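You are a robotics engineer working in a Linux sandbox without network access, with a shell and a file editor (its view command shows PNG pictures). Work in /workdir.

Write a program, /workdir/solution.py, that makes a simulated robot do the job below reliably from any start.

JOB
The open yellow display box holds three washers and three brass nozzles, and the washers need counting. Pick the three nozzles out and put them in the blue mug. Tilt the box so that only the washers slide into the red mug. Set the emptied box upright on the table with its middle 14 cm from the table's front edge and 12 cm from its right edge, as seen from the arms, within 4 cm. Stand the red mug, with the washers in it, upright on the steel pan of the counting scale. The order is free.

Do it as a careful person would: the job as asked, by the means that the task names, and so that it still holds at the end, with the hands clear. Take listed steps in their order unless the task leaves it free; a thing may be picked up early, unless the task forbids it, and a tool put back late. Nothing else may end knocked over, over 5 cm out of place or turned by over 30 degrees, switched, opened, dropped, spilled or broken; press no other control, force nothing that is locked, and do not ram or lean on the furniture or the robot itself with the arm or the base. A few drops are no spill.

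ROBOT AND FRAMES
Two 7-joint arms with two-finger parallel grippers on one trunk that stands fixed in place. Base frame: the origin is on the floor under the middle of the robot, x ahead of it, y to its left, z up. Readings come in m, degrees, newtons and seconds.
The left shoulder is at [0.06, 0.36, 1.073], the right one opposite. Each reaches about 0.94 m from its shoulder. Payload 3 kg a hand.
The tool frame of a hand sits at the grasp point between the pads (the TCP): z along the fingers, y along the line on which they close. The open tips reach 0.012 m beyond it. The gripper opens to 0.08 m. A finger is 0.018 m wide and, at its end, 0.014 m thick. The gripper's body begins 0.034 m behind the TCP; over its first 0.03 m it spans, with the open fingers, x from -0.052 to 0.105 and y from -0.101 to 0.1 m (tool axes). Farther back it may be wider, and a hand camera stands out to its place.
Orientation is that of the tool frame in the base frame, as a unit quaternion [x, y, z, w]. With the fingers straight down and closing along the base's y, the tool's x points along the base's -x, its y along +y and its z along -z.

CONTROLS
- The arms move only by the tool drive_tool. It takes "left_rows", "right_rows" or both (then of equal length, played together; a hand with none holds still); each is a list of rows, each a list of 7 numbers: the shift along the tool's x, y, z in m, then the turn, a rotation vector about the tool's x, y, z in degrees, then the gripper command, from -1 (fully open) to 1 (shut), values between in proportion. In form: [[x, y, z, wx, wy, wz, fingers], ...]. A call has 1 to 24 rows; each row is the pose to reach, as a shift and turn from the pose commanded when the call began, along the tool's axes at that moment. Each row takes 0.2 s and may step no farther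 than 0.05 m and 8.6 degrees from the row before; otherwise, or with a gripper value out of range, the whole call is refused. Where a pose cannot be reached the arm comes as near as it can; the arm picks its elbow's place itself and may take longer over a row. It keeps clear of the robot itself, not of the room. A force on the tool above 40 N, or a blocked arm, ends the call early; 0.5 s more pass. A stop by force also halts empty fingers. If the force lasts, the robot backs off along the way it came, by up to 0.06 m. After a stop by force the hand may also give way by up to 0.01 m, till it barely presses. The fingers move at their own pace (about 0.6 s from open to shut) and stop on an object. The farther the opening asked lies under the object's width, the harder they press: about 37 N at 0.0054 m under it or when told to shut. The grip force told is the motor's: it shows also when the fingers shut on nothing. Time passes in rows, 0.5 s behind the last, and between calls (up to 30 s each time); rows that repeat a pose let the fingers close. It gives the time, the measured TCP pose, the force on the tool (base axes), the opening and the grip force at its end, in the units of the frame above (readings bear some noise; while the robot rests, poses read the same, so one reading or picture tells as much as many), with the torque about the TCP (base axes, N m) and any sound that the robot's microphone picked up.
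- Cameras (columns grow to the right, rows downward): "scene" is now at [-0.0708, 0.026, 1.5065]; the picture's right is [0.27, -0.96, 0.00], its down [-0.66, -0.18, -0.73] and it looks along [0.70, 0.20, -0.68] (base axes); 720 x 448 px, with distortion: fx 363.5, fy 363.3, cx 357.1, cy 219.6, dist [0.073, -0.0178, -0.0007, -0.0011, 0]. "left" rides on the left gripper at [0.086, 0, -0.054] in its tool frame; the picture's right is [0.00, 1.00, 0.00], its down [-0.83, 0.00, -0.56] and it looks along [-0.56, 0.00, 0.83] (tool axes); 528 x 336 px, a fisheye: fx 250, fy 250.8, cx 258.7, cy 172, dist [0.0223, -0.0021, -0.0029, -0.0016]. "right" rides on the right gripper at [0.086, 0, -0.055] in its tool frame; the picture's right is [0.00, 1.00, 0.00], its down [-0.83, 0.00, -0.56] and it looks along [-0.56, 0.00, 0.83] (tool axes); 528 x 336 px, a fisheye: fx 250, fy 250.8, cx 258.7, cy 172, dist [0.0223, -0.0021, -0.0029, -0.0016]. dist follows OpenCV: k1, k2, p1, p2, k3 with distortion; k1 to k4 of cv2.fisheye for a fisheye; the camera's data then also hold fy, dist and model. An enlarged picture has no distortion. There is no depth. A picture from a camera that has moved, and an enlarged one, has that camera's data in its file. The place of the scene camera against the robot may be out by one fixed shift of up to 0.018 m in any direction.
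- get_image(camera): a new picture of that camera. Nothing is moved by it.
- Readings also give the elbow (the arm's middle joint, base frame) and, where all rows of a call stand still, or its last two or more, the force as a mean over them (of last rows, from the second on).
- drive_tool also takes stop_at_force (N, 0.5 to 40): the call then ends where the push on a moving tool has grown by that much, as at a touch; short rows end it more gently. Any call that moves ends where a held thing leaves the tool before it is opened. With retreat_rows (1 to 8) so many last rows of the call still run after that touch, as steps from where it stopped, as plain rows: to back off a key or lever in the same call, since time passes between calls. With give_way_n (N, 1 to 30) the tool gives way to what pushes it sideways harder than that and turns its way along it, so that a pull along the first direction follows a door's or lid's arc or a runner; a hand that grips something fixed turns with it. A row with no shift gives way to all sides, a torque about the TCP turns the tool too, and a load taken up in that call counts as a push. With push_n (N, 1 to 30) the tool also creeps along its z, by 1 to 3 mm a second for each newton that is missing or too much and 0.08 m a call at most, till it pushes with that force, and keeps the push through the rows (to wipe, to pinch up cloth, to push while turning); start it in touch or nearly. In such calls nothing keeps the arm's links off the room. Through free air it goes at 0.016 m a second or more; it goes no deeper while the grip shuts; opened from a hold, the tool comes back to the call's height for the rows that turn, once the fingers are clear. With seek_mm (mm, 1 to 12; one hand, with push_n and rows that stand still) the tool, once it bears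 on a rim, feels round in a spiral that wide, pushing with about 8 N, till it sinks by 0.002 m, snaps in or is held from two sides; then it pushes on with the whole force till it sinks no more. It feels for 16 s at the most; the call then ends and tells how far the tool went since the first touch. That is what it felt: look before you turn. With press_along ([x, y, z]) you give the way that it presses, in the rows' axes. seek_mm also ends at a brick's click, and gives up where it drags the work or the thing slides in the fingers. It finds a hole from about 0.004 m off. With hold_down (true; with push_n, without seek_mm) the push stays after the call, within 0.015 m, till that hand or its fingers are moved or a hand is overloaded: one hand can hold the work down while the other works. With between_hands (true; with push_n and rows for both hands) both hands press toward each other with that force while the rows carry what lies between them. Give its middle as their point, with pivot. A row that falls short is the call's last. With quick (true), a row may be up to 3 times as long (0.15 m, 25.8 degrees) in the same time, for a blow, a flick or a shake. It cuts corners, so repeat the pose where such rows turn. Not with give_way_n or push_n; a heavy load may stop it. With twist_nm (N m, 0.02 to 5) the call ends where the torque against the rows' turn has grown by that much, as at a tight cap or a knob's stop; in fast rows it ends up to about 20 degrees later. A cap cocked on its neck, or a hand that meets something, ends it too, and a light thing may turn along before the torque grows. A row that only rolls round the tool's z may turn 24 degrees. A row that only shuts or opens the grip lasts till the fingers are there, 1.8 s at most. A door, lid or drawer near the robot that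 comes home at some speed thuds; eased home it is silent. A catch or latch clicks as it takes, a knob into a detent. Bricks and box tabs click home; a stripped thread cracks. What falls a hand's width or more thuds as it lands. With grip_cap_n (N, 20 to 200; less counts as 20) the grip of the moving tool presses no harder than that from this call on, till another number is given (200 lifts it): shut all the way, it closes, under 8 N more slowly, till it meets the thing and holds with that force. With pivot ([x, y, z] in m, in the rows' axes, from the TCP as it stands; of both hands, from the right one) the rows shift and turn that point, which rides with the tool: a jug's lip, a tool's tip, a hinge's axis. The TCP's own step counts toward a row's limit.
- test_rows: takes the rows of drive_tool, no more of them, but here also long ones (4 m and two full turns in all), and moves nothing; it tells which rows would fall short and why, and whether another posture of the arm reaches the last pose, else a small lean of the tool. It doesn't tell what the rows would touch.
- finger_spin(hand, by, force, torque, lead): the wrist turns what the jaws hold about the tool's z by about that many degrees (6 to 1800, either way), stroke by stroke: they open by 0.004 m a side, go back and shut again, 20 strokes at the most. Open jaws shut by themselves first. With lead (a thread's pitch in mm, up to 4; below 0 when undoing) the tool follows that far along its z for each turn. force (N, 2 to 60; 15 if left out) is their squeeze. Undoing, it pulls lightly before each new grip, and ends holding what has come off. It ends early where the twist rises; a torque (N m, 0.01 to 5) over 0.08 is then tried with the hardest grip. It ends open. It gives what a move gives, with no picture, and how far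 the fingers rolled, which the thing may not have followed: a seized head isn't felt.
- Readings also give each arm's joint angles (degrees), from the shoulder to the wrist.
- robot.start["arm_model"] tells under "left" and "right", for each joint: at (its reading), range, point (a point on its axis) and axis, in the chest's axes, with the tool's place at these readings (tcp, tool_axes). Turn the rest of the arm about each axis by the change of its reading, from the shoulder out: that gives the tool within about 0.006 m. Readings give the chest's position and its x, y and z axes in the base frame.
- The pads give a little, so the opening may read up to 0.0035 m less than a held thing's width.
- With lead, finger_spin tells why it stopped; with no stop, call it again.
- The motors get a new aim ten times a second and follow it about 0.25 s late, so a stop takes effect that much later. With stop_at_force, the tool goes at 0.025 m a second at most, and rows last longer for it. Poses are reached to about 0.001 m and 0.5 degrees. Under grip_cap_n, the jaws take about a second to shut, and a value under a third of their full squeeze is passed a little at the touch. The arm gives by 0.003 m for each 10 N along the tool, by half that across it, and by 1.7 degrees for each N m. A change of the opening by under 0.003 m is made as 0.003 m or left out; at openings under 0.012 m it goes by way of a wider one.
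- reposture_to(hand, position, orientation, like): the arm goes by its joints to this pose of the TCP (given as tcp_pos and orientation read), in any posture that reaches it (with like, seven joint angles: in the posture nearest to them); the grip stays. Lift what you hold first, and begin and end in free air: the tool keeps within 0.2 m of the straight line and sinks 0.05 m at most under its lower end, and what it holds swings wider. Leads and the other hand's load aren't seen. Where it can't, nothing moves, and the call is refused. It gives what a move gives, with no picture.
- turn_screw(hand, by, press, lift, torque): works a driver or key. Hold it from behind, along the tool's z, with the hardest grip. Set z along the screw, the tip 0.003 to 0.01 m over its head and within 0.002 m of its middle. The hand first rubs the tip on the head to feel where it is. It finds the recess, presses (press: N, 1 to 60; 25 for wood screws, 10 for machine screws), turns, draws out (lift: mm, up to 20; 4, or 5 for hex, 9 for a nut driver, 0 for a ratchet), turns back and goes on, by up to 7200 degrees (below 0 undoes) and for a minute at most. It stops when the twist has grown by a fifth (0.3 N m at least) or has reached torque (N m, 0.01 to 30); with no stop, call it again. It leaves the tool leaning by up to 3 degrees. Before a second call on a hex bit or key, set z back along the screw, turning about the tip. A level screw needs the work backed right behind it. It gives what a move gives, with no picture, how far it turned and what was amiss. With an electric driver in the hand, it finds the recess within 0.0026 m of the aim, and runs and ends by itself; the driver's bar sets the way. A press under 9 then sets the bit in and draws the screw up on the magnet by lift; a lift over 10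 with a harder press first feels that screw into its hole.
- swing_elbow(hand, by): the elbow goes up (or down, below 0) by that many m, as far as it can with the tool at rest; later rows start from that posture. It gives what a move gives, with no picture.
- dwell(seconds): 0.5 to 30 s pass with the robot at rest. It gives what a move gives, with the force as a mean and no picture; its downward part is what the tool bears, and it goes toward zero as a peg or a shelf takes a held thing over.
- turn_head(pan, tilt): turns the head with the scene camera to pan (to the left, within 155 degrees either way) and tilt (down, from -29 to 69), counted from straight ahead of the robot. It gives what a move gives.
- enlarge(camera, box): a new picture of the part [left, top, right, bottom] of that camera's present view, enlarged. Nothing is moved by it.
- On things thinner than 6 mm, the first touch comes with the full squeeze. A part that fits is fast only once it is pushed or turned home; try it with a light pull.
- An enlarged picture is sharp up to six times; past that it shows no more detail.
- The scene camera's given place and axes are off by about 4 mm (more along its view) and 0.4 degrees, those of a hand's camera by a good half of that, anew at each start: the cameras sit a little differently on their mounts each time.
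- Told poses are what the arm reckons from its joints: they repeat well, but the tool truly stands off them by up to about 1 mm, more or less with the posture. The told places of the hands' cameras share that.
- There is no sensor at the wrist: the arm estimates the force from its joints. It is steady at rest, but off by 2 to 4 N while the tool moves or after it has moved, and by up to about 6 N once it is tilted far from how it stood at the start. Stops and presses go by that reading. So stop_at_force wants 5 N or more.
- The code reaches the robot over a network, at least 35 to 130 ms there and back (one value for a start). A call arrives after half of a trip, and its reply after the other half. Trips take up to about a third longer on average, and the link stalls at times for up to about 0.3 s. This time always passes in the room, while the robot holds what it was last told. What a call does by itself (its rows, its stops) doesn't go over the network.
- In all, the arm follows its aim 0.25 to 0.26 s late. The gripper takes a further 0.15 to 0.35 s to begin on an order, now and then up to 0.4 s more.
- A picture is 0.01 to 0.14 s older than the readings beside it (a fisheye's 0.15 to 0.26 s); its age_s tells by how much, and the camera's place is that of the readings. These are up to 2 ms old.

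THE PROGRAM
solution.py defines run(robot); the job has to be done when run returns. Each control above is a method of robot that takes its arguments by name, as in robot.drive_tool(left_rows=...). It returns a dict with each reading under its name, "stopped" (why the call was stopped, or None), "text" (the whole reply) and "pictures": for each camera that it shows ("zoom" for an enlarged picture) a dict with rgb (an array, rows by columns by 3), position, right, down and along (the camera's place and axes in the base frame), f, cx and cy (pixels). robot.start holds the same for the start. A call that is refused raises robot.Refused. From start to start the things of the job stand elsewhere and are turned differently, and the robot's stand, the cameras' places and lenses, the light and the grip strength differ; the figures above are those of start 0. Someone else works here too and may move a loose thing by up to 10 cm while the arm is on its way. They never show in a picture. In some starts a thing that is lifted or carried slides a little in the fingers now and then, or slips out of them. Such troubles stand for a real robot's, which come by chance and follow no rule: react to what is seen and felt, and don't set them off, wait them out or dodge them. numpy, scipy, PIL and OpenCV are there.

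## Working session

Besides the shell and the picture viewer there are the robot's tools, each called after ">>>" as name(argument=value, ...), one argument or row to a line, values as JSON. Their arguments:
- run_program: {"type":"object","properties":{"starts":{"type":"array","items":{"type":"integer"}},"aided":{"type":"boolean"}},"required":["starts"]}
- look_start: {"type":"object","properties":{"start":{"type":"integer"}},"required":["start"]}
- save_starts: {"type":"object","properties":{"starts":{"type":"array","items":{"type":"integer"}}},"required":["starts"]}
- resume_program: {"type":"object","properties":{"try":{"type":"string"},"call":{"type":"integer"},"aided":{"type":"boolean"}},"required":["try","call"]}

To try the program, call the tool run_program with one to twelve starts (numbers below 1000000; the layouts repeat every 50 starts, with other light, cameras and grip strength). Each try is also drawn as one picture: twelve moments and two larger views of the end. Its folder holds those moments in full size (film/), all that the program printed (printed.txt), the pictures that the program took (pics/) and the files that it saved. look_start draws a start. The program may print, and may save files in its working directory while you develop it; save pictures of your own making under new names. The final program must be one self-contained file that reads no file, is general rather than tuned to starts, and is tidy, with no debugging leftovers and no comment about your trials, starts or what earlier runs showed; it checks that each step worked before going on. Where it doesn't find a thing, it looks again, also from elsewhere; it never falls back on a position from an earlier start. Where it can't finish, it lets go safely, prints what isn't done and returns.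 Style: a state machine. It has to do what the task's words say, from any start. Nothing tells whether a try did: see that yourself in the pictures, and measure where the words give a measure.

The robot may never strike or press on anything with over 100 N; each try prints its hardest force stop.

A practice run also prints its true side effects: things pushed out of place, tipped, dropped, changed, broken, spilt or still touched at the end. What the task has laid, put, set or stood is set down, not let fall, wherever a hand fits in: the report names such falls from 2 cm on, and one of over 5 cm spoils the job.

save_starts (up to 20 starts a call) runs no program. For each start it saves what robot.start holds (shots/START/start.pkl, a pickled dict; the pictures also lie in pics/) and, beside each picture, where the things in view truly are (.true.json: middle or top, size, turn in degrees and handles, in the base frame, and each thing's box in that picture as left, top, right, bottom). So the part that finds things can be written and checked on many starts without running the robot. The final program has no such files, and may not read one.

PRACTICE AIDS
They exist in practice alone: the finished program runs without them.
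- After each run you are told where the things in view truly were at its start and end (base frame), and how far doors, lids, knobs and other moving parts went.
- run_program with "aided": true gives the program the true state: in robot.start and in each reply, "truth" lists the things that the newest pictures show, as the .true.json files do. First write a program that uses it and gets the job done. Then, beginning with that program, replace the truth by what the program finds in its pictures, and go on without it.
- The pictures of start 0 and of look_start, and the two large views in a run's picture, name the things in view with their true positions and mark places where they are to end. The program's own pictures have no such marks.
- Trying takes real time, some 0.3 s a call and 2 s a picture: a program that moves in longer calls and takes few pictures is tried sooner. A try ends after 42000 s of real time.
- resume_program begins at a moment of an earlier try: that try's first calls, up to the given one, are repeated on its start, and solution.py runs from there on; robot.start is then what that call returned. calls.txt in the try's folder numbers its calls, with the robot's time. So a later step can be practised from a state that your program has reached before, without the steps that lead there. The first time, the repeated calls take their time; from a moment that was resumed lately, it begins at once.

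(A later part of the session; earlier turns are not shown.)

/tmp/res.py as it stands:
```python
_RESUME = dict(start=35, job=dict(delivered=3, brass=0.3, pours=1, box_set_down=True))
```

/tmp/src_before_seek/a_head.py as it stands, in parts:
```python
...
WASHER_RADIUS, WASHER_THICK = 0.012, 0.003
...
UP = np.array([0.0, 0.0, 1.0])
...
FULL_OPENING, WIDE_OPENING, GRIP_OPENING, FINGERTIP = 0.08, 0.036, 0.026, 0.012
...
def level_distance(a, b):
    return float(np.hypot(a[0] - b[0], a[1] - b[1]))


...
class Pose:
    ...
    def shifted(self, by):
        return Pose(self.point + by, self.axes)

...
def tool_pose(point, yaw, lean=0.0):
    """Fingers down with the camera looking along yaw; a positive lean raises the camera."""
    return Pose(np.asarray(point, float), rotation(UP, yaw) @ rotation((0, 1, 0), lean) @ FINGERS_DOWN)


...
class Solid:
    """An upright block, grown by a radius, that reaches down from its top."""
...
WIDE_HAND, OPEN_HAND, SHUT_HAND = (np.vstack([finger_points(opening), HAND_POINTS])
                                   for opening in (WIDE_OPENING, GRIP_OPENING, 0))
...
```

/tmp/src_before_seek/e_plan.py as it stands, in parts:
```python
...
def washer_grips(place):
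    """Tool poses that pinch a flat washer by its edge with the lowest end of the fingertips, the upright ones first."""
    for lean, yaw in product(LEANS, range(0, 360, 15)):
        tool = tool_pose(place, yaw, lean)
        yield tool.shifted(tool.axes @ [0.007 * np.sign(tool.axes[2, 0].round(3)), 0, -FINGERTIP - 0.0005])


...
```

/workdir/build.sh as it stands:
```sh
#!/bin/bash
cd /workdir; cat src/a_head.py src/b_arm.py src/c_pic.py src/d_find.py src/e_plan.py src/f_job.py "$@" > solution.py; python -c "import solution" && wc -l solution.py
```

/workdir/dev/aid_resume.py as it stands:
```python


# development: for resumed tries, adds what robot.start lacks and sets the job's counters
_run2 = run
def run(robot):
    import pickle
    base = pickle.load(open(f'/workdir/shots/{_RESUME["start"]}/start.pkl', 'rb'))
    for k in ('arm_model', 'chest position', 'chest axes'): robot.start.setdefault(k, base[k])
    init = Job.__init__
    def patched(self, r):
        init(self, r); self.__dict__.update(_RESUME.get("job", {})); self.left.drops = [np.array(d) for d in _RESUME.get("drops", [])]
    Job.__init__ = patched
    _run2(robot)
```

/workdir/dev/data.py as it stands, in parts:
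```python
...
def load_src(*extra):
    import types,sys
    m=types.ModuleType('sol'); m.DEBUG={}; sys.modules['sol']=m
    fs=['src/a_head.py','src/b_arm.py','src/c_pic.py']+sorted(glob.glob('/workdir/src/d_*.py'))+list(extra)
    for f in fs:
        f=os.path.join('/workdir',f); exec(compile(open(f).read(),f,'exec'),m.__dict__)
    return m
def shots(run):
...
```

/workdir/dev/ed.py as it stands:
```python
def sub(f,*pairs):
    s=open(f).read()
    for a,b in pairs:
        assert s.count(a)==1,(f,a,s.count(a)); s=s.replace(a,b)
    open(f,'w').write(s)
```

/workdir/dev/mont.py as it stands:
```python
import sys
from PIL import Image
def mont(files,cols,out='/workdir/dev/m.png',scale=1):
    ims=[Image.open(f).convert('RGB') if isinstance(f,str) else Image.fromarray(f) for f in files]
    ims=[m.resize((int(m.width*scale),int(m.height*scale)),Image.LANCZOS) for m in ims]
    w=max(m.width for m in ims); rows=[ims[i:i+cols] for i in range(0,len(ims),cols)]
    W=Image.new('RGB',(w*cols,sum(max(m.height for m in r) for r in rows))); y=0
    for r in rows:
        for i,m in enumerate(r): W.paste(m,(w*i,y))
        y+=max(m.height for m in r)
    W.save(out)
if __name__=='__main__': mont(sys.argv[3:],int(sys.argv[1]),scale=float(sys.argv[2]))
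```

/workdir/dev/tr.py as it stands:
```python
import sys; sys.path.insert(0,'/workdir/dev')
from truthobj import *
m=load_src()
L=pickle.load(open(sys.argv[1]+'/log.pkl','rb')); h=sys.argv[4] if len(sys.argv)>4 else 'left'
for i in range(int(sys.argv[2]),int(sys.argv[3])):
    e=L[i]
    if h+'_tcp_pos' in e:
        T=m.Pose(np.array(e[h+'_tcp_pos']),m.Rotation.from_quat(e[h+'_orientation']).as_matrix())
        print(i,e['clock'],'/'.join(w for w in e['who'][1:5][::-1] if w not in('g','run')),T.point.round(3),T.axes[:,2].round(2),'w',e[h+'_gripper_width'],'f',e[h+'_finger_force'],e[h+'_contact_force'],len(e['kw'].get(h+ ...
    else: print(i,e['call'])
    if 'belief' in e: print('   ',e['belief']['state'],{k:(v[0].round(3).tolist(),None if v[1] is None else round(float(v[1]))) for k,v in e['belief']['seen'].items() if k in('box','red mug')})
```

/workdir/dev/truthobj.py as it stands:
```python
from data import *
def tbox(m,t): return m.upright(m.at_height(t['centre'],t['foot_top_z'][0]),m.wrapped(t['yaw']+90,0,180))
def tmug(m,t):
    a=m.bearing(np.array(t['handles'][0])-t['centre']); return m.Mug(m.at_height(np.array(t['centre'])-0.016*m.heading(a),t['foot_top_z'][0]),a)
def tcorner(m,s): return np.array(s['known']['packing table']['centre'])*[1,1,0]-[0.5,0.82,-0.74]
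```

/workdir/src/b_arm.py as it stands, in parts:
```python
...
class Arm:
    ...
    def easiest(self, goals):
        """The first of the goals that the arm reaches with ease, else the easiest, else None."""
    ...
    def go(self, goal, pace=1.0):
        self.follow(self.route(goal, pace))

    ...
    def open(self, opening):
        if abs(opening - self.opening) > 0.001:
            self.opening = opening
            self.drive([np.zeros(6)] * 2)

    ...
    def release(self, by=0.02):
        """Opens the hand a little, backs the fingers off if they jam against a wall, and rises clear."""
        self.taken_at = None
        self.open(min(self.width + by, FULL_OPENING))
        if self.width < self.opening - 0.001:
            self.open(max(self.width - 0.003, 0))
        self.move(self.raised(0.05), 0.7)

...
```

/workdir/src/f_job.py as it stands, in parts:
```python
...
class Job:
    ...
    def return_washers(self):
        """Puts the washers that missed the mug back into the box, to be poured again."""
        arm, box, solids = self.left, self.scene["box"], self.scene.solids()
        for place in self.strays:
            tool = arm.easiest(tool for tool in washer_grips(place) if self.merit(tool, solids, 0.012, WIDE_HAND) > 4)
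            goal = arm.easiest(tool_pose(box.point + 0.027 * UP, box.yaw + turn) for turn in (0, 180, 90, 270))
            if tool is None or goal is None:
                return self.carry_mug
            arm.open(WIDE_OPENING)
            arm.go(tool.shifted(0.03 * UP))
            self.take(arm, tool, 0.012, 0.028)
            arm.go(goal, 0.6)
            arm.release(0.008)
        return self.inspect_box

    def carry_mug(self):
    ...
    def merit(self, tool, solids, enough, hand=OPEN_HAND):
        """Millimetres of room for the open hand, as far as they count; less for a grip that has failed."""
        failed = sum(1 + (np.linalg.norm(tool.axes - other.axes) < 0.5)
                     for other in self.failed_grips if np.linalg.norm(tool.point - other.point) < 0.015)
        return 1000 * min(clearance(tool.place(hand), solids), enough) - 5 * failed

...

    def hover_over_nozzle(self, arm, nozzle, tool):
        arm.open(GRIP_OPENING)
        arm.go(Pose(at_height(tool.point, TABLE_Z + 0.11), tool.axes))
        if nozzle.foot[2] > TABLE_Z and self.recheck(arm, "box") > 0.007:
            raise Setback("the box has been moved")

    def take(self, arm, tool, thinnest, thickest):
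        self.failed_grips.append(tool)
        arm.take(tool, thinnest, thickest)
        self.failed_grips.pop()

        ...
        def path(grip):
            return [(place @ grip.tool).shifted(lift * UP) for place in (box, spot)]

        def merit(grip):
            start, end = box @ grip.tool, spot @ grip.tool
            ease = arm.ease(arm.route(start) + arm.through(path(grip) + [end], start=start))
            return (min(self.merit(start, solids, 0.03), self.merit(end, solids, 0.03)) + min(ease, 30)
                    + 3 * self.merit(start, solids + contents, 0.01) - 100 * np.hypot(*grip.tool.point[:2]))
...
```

```bash
cd /workdir && python dev/mont.py 2 0.8 runs/025_start35/pics/198_zoom.png runs/025_start35/pics/201_left.png; ls runs/022_start35 runs/023_start35 runs/024_start35; head -c 600 runs/022_start35/printed.txt
```

```text
runs/022_start35:
calls.txt
film
film.png
pics
printed.txt
solution.py

runs/023_start35:
calls.txt
film
film.png
pics
printed.txt
solution.py

runs/024_start35:
calls.txt
film
film.png
pics
printed.txt
solution.py
None [('displa', [0.513, -0.215, 0.765], 0)] []
6 [0.4841, -0.2888, 0.8722] 0.0024 ['heard: thud']
None [('displa', [0.514, -0.215, 0.855], 2)] []
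11 [0.4789, -0.2841, 0.8792] 0.0024 []
None [('displa', [0.51, -0.212, 0.861], 3)] []
14 [0.4695, -0.2762, 0.8822] 0.0024 []
None [('displa', [0.505, -0.205, 0.863], 3)] []
17 [0.4568, -0.262, 0.8863] 0.0024 []
None [('displa', [0.498, -0.195, 0.865], 5)] []
21 [0.436, -0.235, 0.894] 0.0024 []
None [('displa', [0.486, -0.176, 0.87], 7)] []
```

View /workdir/dev/m.png

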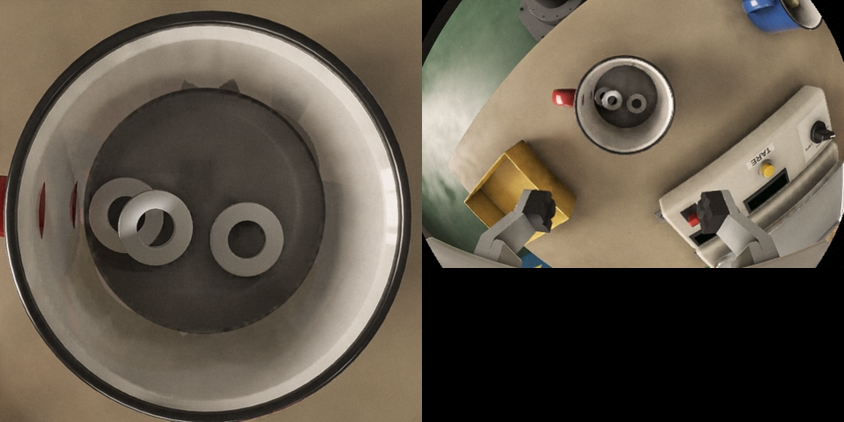

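```bash
cd /workdir && cat /tmp/miss.py; echo '_RESUME = dict(start=32, job=dict(delivered=3, brass=0.3)); _MISS = np.array([0.03,0.07,0])' > /tmp/res.py; ./build.sh /tmp/res.py /tmp/miss.py dev/aid_state.py dev/aid_log.py dev/aid_resume.py; for r in 022 023 024; do echo $r; grep -c . runs/${r}_start35/printed.txt; grep thud runs/${r}_start35/printed.txt; head -3 runs/${r}_start35/calls.txt | cut -c1-100; done
```

```text
# development: the first pour misses the mug
_pp, _w = Job.plan_pour, Job.watch_red_mug
def _plan(self, arm):
    if self.pours: return _pp(self, arm)
    true = self.scene["red mug"]; self.scene.seen["red mug"] = Mug(true.point + _MISS, true.handle)
    try: return _pp(self, arm)
    finally: self.scene.seen["red mug"] = true
Job.plan_pour = _plan
Job.watch_red_mug = lambda self: _w(self) if self.pours else 0.0
1612 solution.py
022
11
6 [0.4841, -0.2888, 0.8722] 0.0024 ['heard: thud']
1 1.1 s dwell
2 5.2 s drive_tool
3 7.0 s drive_tool
023
13
1 1.1 s dwell
2 5.2 s drive_tool
3 7.0 s drive_tool
024
9
1 1.1 s dwell
2 5.2 s drive_tool
3 7.0 s drive_tool
```

>>> resume_program(
  try="017_start32",
  call=104,
)

```text
start 32: the program ran to its end; ended at 491 s after 103 calls; force stops 0; side effects: washer on the floor; picture: runs/026_start32/film.png
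truly, at the start (base frame, m): glue nozzle middle [0.775, -0.12, 0.766], turned 90.0 degrees; enamel mug middle [0.578, 0.4, 0.78], turned -174.0 degrees; glue nozzle middle [0.785, -0.16, 0.766], turned 90.0 degrees; glue nozzle middle [0.775, -0.2, 0.766], turned 90.0 degrees; display box middle [0.78, -0.16, 0.765], turned -90.0 degrees; enamel mug middle [0.446, 0.094, 0.78], turned 86.0 degrees; washer middle [0.815, -0.2, 0.745], turned 90.0 degrees; washer middle [0.815, -0.12, 0.745], turned 90.0 degrees; packing table middle [0.9, 0.52, 0.37], turned 90.0 degrees; scale pan top [0.875, 0.14, 0.82], turned -90.0 degrees; counting scale article dial middle [0.72, 0.245, 0.801], turned to 0.0 degrees (shut 0.0, open 120.0); counting scale tare button middle [0.704, 0.14, 0.796], slid to -0.0 (shut 0.0, open 0.004)
truly, at the end (base frame, m): enamel mug middle [0.578, 0.399, 0.78], turned -174.0 degrees; display box middle [0.538, -0.176, 0.765], turned -90.0 degrees; enamel mug middle [0.877, 0.158, 0.86], turned 43.0 degrees; washer middle [0.473, 0.125, 0.741], turned -141.0 degrees; washer middle [0.451, 0.141, 0.741], turned 7.0 degrees; packing table middle [0.9, 0.52, 0.37], turned 90.0 degrees; scale pan top [0.875, 0.14, 0.819], turned -90.0 degrees
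truly, parts that move: counting scale article dial turns from 0 (shut) to 120 (open) degrees: 0 at the start, 0 to 0 on the way, 0 at the end; counting scale tare button slides from 0 (shut) to 4 (open) mm: -0 at the start, -0 to -0 on the way, -0 at the end; counting scale power switch turns from 0 (shut) to 56 (open) degrees: -0 at the start, -0 to -0 on the way, -0 at the end; counting scale pan slides from 0 (shut) to 16 (open) mm: 1.5 at the start, 1.5 to 3.6 on the way, 2.2 at the end; bag sealer time dial turns from 0 (shut) to 140 (open) degrees: 0 at the start, 0 to 0 on the way, 0 at the end; bag sealer arm turns from 0 (shut) to 20 (open) degrees: -0 at the start, -0 to -0 on the way, -0 at the end
   note 31 329.8 ['heard: thud, thud']
Not done: the washers in the red mug
```

```bash
cd /workdir && cat runs/026_start32/states.txt; python - <<'E'
import sys; sys.path.insert(0,'dev')
from data import *; from mont import mont
S=[s for s in shots('runs/026_start32') if s['cam']=='zoom' and ('seek_washers' in s['who'] or 'check_washers' in s['who'])]
ims=[]
for s in S:
    im=Image.open(s['file']).convert('RGB'); im.thumbnail((330,330)); ims.append(np.array(im))
mont(ims,4); print([s['i'] for s in S])
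E
```

```text
2:survey 12:inspect_box=0 18:bring_box_to_mug 30:empty_box 33:set_box_down 40:inspect_box=0 48:check_washers 52:seek_washers 80:return_washers 80:carry_mug 96:inspect_box=0
[51, 54, 57, 61, 64, 67, 70, 73, 76, 79]
```

View /workdir/dev/m.png

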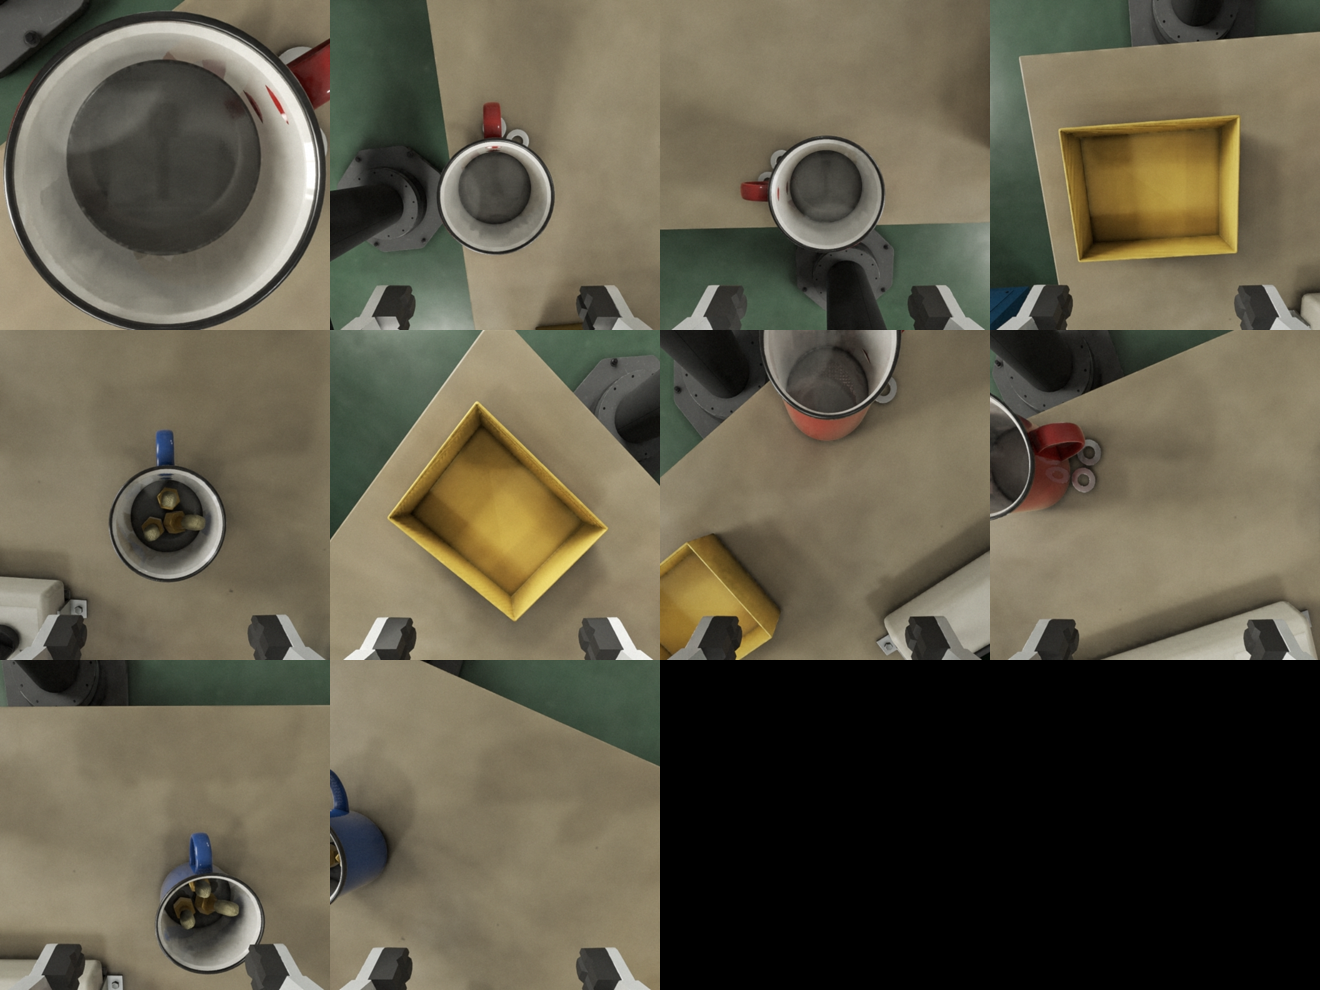

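```bash
cd /workdir && echo '_RESUME = dict(start=32, job=dict(delivered=3, brass=0.3)); _MISS = np.array([0.10,0.06,0])' > /tmp/res.py; ./build.sh /tmp/res.py /tmp/miss.py dev/aid_state.py dev/aid_log.py dev/aid_resume.py
```

```text
1612 solution.py
```

>>> resume_program(
  try="017_start32",
  call=104,
)

```text
start 32: the program ran to its end; ended at 543 s after 111 calls; force stops 0; side effects: none; picture: runs/027_start32/film.png
truly, at the start (base frame, m): glue nozzle middle [0.775, -0.12, 0.766], turned 90.0 degrees; enamel mug middle [0.578, 0.4, 0.78], turned -174.0 degrees; glue nozzle middle [0.785, -0.16, 0.766], turned 90.0 degrees; glue nozzle middle [0.775, -0.2, 0.766], turned 90.0 degrees; display box middle [0.78, -0.16, 0.765], turned -90.0 degrees; enamel mug middle [0.446, 0.094, 0.78], turned 86.0 degrees; washer middle [0.815, -0.2, 0.745], turned 90.0 degrees; washer middle [0.815, -0.12, 0.745], turned 90.0 degrees; packing table middle [0.9, 0.52, 0.37], turned 90.0 degrees; scale pan top [0.875, 0.14, 0.82], turned -90.0 degrees; counting scale article dial middle [0.72, 0.245, 0.801], turned to 0.0 degrees (shut 0.0, open 120.0); counting scale tare button middle [0.704, 0.14, 0.796], slid to -0.0 (shut 0.0, open 0.004)
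truly, at the end (base frame, m): enamel mug middle [0.578, 0.399, 0.78], turned -174.0 degrees; display box middle [0.539, -0.173, 0.765], turned -90.0 degrees; enamel mug middle [0.877, 0.162, 0.86], turned 45.0 degrees; washer middle [0.535, -0.174, 0.745], turned 73.0 degrees; washer middle [0.547, -0.172, 0.747], turned 106.0 degrees; washer middle [0.499, 0.095, 0.741], turned 87.0 degrees; packing table middle [0.9, 0.52, 0.37], turned 90.0 degrees; scale pan top [0.875, 0.14, 0.819], turned -90.0 degrees
truly, parts that move: counting scale article dial turns from 0 (shut) to 120 (open) degrees: 0 at the start, 0 to 0 on the way, 0 at the end; counting scale tare button slides from 0 (shut) to 4 (open) mm: -0 at the start, -0 to -0 on the way, -0 at the end; counting scale power switch turns from 0 (shut) to 56 (open) degrees: -0 at the start, -0 to -0 on the way, -0 at the end; counting scale pan slides from 0 (shut) to 16 (open) mm: 1.5 at the start, 1.5 to 4 on the way, 2.2 at the end; bag sealer time dial turns from 0 (shut) to 140 (open) degrees: 0 at the start, 0 to 0 on the way, 0 at the end
Not done: the washers in the red mug
```

```bash
cd /workdir && PYTHONPATH=dev python - <<'E'
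from ed import sub
sub('src/f_job.py',
('''        arm, box, solids = self.left, self.scene["box"], self.scene.solids()
        for place in self.strays:
            tool = arm.easiest(tool for tool in washer_grips(place) if self.merit(tool, solids, 0.012, WIDE_HAND) > 4)
            goal = arm.easiest(tool_pose(box.point + 0.027 * UP, box.yaw + turn) for turn in (0, 180, 90, 270))
            if tool is None or goal is None:
                return self.carry_mug
            arm.open(WIDE_OPENING)
            arm.go(tool.shifted(0.03 * UP))
            self.take(arm, tool, 0.012, 0.028)
            arm.go(goal, 0.6)
            arm.release(0.008)
        return self.inspect_box
''','''        arm, box, left_over = self.left, self.scene["box"], list(self.strays)
        goal = arm.easiest(tool_pose(box.point + 0.027 * UP, box.yaw + turn) for turn in (0, 180, 90, 270))
        while goal is not None and (tool := self.plan_washer_pick(arm, left_over)) is not None:
            arm.open(WIDE_OPENING)
            arm.go(tool.shifted(0.03 * UP))
            self.take(arm, tool, 0.012, 0.028)
            arm.go(goal, 0.6)
            arm.release(0.008)
            left_over = [place for place in left_over if level_distance(place, tool.point) > WASHER_RADIUS]
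        return self.inspect_box if len(left_over) < len(self.strays) else self.carry_mug
'''),
('''    def hover_over_nozzle(''','''    def plan_washer_pick(self, arm, places):
        """A grip on one of the washers at these places that has room for the fingers, or None."""
        for place in places:
            solids = self.scene.solids() + [Solid(other + WASHER_THICK * UP, (0, 0), 0, WASHER_RADIUS)
                                            for other in places if other is not place]
            tool = arm.easiest(tool for tool in washer_grips(place) if self.merit(tool, solids, 0.012, WIDE_HAND) > 3)
            if tool is not None:
                return tool
        return None

    def hover_over_nozzle('''))
E
python --version; python - <<'E'
import sys; sys.path.insert(0,'/workdir/dev')
from data import *
m=load_src('src/e_plan.py')
print(sorted({round(m.level_distance(t.point,(0,0)),4) for t in m.washer_grips(np.zeros(3))}))
E
./build.sh /tmp/res.py /tmp/miss.py dev/aid_state.py dev/aid_log.py dev/aid_resume.py
```

```text
Python 3.13.15
[0.0, 0.0014, 0.0023]
1620 solution.py
```

>>> resume_program(
  try="017_start32",
  call=104,
)

```text
start 32: the program ran to its end; ended at 876 s after 289 calls; force stops 0; side effects: none; picture: runs/028_start32/film.png
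truly, at the start (base frame, m): glue nozzle middle [0.775, -0.12, 0.766], turned 90.0 degrees; enamel mug middle [0.578, 0.4, 0.78], turned -174.0 degrees; glue nozzle middle [0.785, -0.16, 0.766], turned 90.0 degrees; glue nozzle middle [0.775, -0.2, 0.766], turned 90.0 degrees; display box middle [0.78, -0.16, 0.765], turned -90.0 degrees; enamel mug middle [0.446, 0.094, 0.78], turned 86.0 degrees; washer middle [0.815, -0.2, 0.745], turned 90.0 degrees; washer middle [0.815, -0.12, 0.745], turned 90.0 degrees; packing table middle [0.9, 0.52, 0.37], turned 90.0 degrees; scale pan top [0.875, 0.14, 0.82], turned -90.0 degrees; counting scale article dial middle [0.72, 0.245, 0.801], turned to 0.0 degrees (shut 0.0, open 120.0); counting scale tare button middle [0.704, 0.14, 0.796], slid to -0.0 (shut 0.0, open 0.004)
truly, at the end (base frame, m): enamel mug middle [0.578, 0.399, 0.78], turned -174.0 degrees; display box middle [0.538, -0.174, 0.78], turned -90.0 degrees; enamel mug middle [0.446, 0.094, 0.78], turned 86.0 degrees; washer middle [0.498, 0.094, 0.743], turned -143.0 degrees; washer middle [0.497, 0.11, 0.741], turned 8.0 degrees; packing table middle [0.9, 0.52, 0.37], turned 90.0 degrees; scale pan top [0.875, 0.14, 0.82], turned -90.0 degrees
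truly, parts that move: counting scale article dial turns from 0 (shut) to 120 (open) degrees: 0 at the start, 0 to 0 on the way, 0 at the end; counting scale tare button slides from 0 (shut) to 4 (open) mm: -0 at the start, -0 to -0 on the way, -0 at the end; counting scale power switch turns from 0 (shut) to 56 (open) degrees: -0 at the start, -0 to -0 on the way, -0 at the end; counting scale pan slides from 0 (shut) to 16 (open) mm: 1.5 at the start, 1.5 to 1.5 on the way, 1.5 at the end
   note 30 334.1 ['heard: thud, thud']
inspect_box: the box does not show where it was
inspect_box: the box does not show where it was
inspect_box: the box does not show where it was
inspect_box: the box does not show where it was
inspect_box: the box does not show where it was
inspect_box: the box does not show where it was
inspect_box: the box does not show where it was
inspect_box: the box does not show where it was
inspect_box: the box does not show where it was
inspect_box: the box does not show where it was
inspect_box: the box does not show where it was
inspect_box: the box does not show where it was
inspect_box: the box does not show where it was
inspect_box: the box does not show where it was
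inspect_box: the box does not show where it was
Not done: the washers in the red mug; the box on its mark; the red mug on the scale's pan
```

```bash
cd /workdir && cut -c1-300 runs/028_start32/states.txt; python dev/tr.py runs/028_start32 28 46; python - <<'E'
import sys; sys.path.insert(0,'dev')
from data import *; from mont import mont
S=[s for s in shots('runs/028_start32') if s['i']>38][:4]
mont([s['file'] for s in S],2); print([s['i'] for s in S])
E
```

```text
2:survey 12:inspect_box=0 18:bring_box_to_mug 29:empty_box 32:set_box_down 38:inspect_box=0 49:recover 49:survey 53:inspect_box=0 65:recover 65:survey 69:inspect_box=0 84:recover 84:survey 88:inspect_box=0 100:recover 100:survey 104:inspect_box=0 116:recover 116:survey 120:inspect_box=0 135:recover 
28 326.9 bring_box_to_mug/follow/play [0.581 0.186 1.006] [ 0.73  0.59 -0.35] w 0.0024 f 37.7 [1.2, -4.6, -2.4] 24 
    bring_box_to_mug {'box': ([0.537, -0.188, 0.74], 0), 'red mug': ([0.444, 0.079, 0.74], 85)}
29 330.5 empty_box/follow/play [0.543 0.138 0.996] [0.77 0.64 0.01] w 0.0024 f 38.2 [3.6, -4.8, -4.6] 15 
30 334.1 empty_box/follow/play [0.505 0.094 0.973] [0.72 0.59 0.35] w 0.0032 f 38.1 [3.4, -3.3, -4.7] 15 
31 335.7  [0.505 0.094 0.973] [0.72 0.59 0.35] w 0.0032 f 38.2 [3.3, -3.4, -4.7] 0 
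    empty_box {'box': ([0.537, -0.188, 0.74], 0), 'red mug': ([0.444, 0.079, 0.74], 85)}
32 341.2 set_box_down/follow/play [0.63  0.188 0.979] [ 0.47  0.27 -0.84] w 0.0032 f 37.9 [2.9, 0.0, -2.3] 24 
33 346.5 set_box_down/follow/play [ 0.598 -0.13   0.878] [ 0.   -0.25 -0.97] w 0.0032 f 37.9 [1.4, 0.6, -0.7] 24 
34 350.7 set_down/feel/<genexpr>/play [ 0.598 -0.131  0.8  ] [-0.01 -0.26 -0.96] w 0.0032 f 38.3 [-0.9, -0.2, 0.7] 9 STOP
35 351.9 set_down/feel/<genexpr>/play [ 0.597 -0.132  0.796] [-0.   -0.27 -0.96] w 0.0032 f 38.2 [-0.7, -0.1, -1.7] 4 STOP
36 353.3 leave_box/set_down/release/open [ 0.597 -0.131  0.796] [-0.   -0.27 -0.96] w 0.0168 f 0.1 [0.0, -0.9, -1.4] 2 
37 355.2 release/move/follow/play [ 0.597 -0.132  0.916] [-0.   -0.26 -0.97] w 0.0168 f 0.0 [1.1, -2.8, -1.5] 7 
    set_box_down {'box': ([0.538, -0.176, 0.74], 0), 'red mug': ([0.444, 0.079, 0.74], 85)}
38 357.0 look_at/aim/go_to_look/open [ 0.597 -0.132  0.915] [-0.   -0.26 -0.97] w 0.08 f 0.1 [0.1, -2.2, -0.4] 2 
39 359.4 go_to_look/go/follow/play [ 0.535 -0.183  0.927] [ 0.04  0.1  -0.99] w 0.08 f 0.1 [2.6, -0.8, -0.2] 9 
40 get_image
41 360.6 go_to_look/go/follow/play [ 0.535 -0.182  0.928] [ 0.04  0.1  -0.99] w 0.08 f 0.0 [2.4, -1.3, -1.5] 2 
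42 get_image
43 362.4 go_to_look/go/follow/play [ 0.548 -0.148  1.027] [ 0.03  0.1  -1.  ] w 0.08 f 0.1 [-0.6, -2.4, -2.2] 5 
44 get_image
45 366.1 go_to_look/go/follow/play [ 0.568 -0.172  1.028] [ 0.11  0.01 -0.99] w 0.08 f 0.0 [0.5, -0.4, -0.7] 15 
[40, 42, 44, 46]
```

View /workdir/dev/m.png

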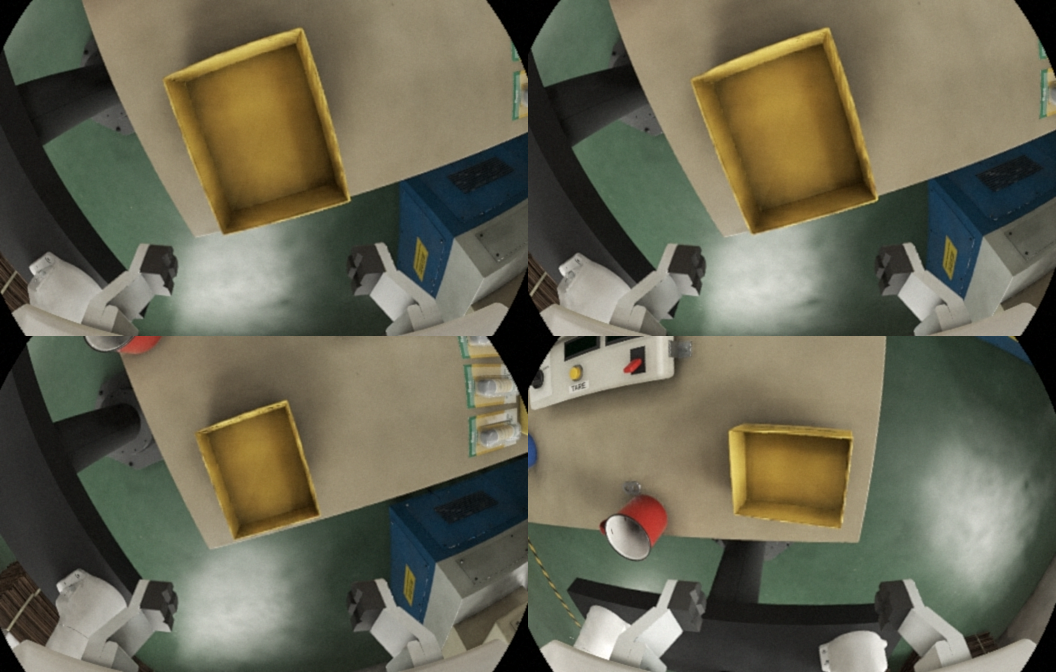

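```bash
cd /workdir && ls runs/028_start32/film; python - <<'E'
import sys; sys.path.insert(0,'dev')
from data import *; from mont import mont
S=[s for s in shots('runs/028_start32') if s['i']>46][:9]
mont([s['file'] for s in S],3,scale=0.8); print([s['i'] for s in S])
E
```

```text
00_245s.png
01_274s.png
02_305s.png
03_359s.png
04_404s.png
05_450s.png
06_502s.png
07_560s.png
08_625s.png
09_737s.png
10_820s.png
11_876s.png
[48, 52, 56, 58, 60, 62, 64, 68, 72]
```

View /workdir/runs/028_start32/film.png

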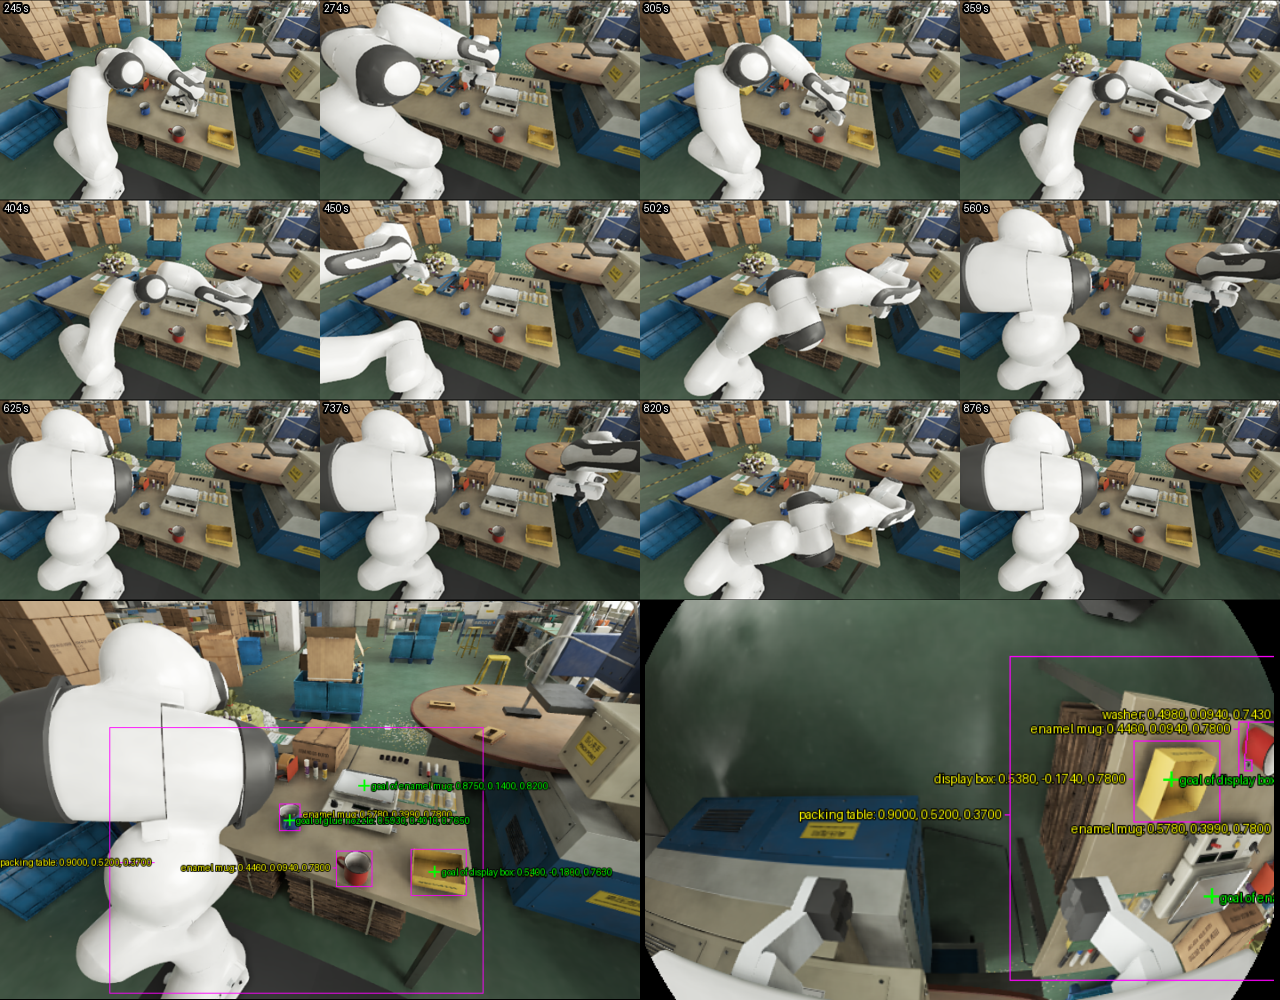

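```bash
cd /workdir && echo '_RESUME = dict(start=32, job=dict(delivered=3, brass=0.3)); _MISS = np.array([0.13,0.16,0])' > /tmp/res.py; ./build.sh /tmp/res.py /tmp/miss.py dev/aid_state.py dev/aid_log.py dev/aid_resume.py
```

```text
1620 solution.py
```

>>> resume_program(
  try="017_start32",
  call=104,
)

```text
start 32: the program ran to its end; ended at 689 s after 170 calls; force stops 0; side effects: none; picture: runs/029_start32/film.png
truly, at the start (base frame, m): glue nozzle middle [0.775, -0.12, 0.766], turned 90.0 degrees; enamel mug middle [0.578, 0.4, 0.78], turned -174.0 degrees; glue nozzle middle [0.785, -0.16, 0.766], turned 90.0 degrees; glue nozzle middle [0.775, -0.2, 0.766], turned 90.0 degrees; display box middle [0.78, -0.16, 0.765], turned -90.0 degrees; enamel mug middle [0.446, 0.094, 0.78], turned 86.0 degrees; washer middle [0.815, -0.2, 0.745], turned 90.0 degrees; washer middle [0.815, -0.12, 0.745], turned 90.0 degrees; packing table middle [0.9, 0.52, 0.37], turned 90.0 degrees; scale pan top [0.875, 0.14, 0.82], turned -90.0 degrees; counting scale article dial middle [0.72, 0.245, 0.801], turned to 0.0 degrees (shut 0.0, open 120.0); counting scale tare button middle [0.704, 0.14, 0.796], slid to -0.0 (shut 0.0, open 0.004)
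truly, at the end (base frame, m): enamel mug middle [0.578, 0.399, 0.78], turned -174.0 degrees; display box middle [0.538, -0.173, 0.765], turned -90.0 degrees; enamel mug middle [0.877, 0.162, 0.86], turned 43.0 degrees; packing table middle [0.9, 0.52, 0.37], turned 90.0 degrees; scale pan top [0.875, 0.14, 0.819], turned -90.0 degrees
truly, parts that move: counting scale article dial turns from 0 (shut) to 120 (open) degrees: 0 at the start, 0 to 0 on the way, 0 at the end; counting scale tare button slides from 0 (shut) to 4 (open) mm: -0 at the start, -0 to -0 on the way, -0 at the end; counting scale power switch turns from 0 (shut) to 56 (open) degrees: -0 at the start, -0 to -0 on the way, -0 at the end; counting scale pan slides from 0 (shut) to 16 (open) mm: 1.5 at the start, 1.5 to 4.1 on the way, 2.3 at the end; bag sealer time dial turns from 0 (shut) to 140 (open) degrees: 0 at the start, 0 to 0 on the way, 0 at the end
   note 31 335.5 ['heard: thud, thud']
The job is done.
```

```bash
cd /workdir && cat runs/029_start32/states.txt; ./build.sh dev/aid_state.py dev/aid_log.py
```

```text
2:survey 12:inspect_box=0 18:bring_box_to_mug 30:empty_box 33:set_box_down 40:inspect_box=0 47:check_washers 51:seek_washers 73:return_washers 101:inspect_box=0 108:bring_box_to_mug 120:empty_box 127:set_box_down 136:inspect_box=0 143:check_washers 147:carry_mug 163:inspect_box=0
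1595 solution.py
```

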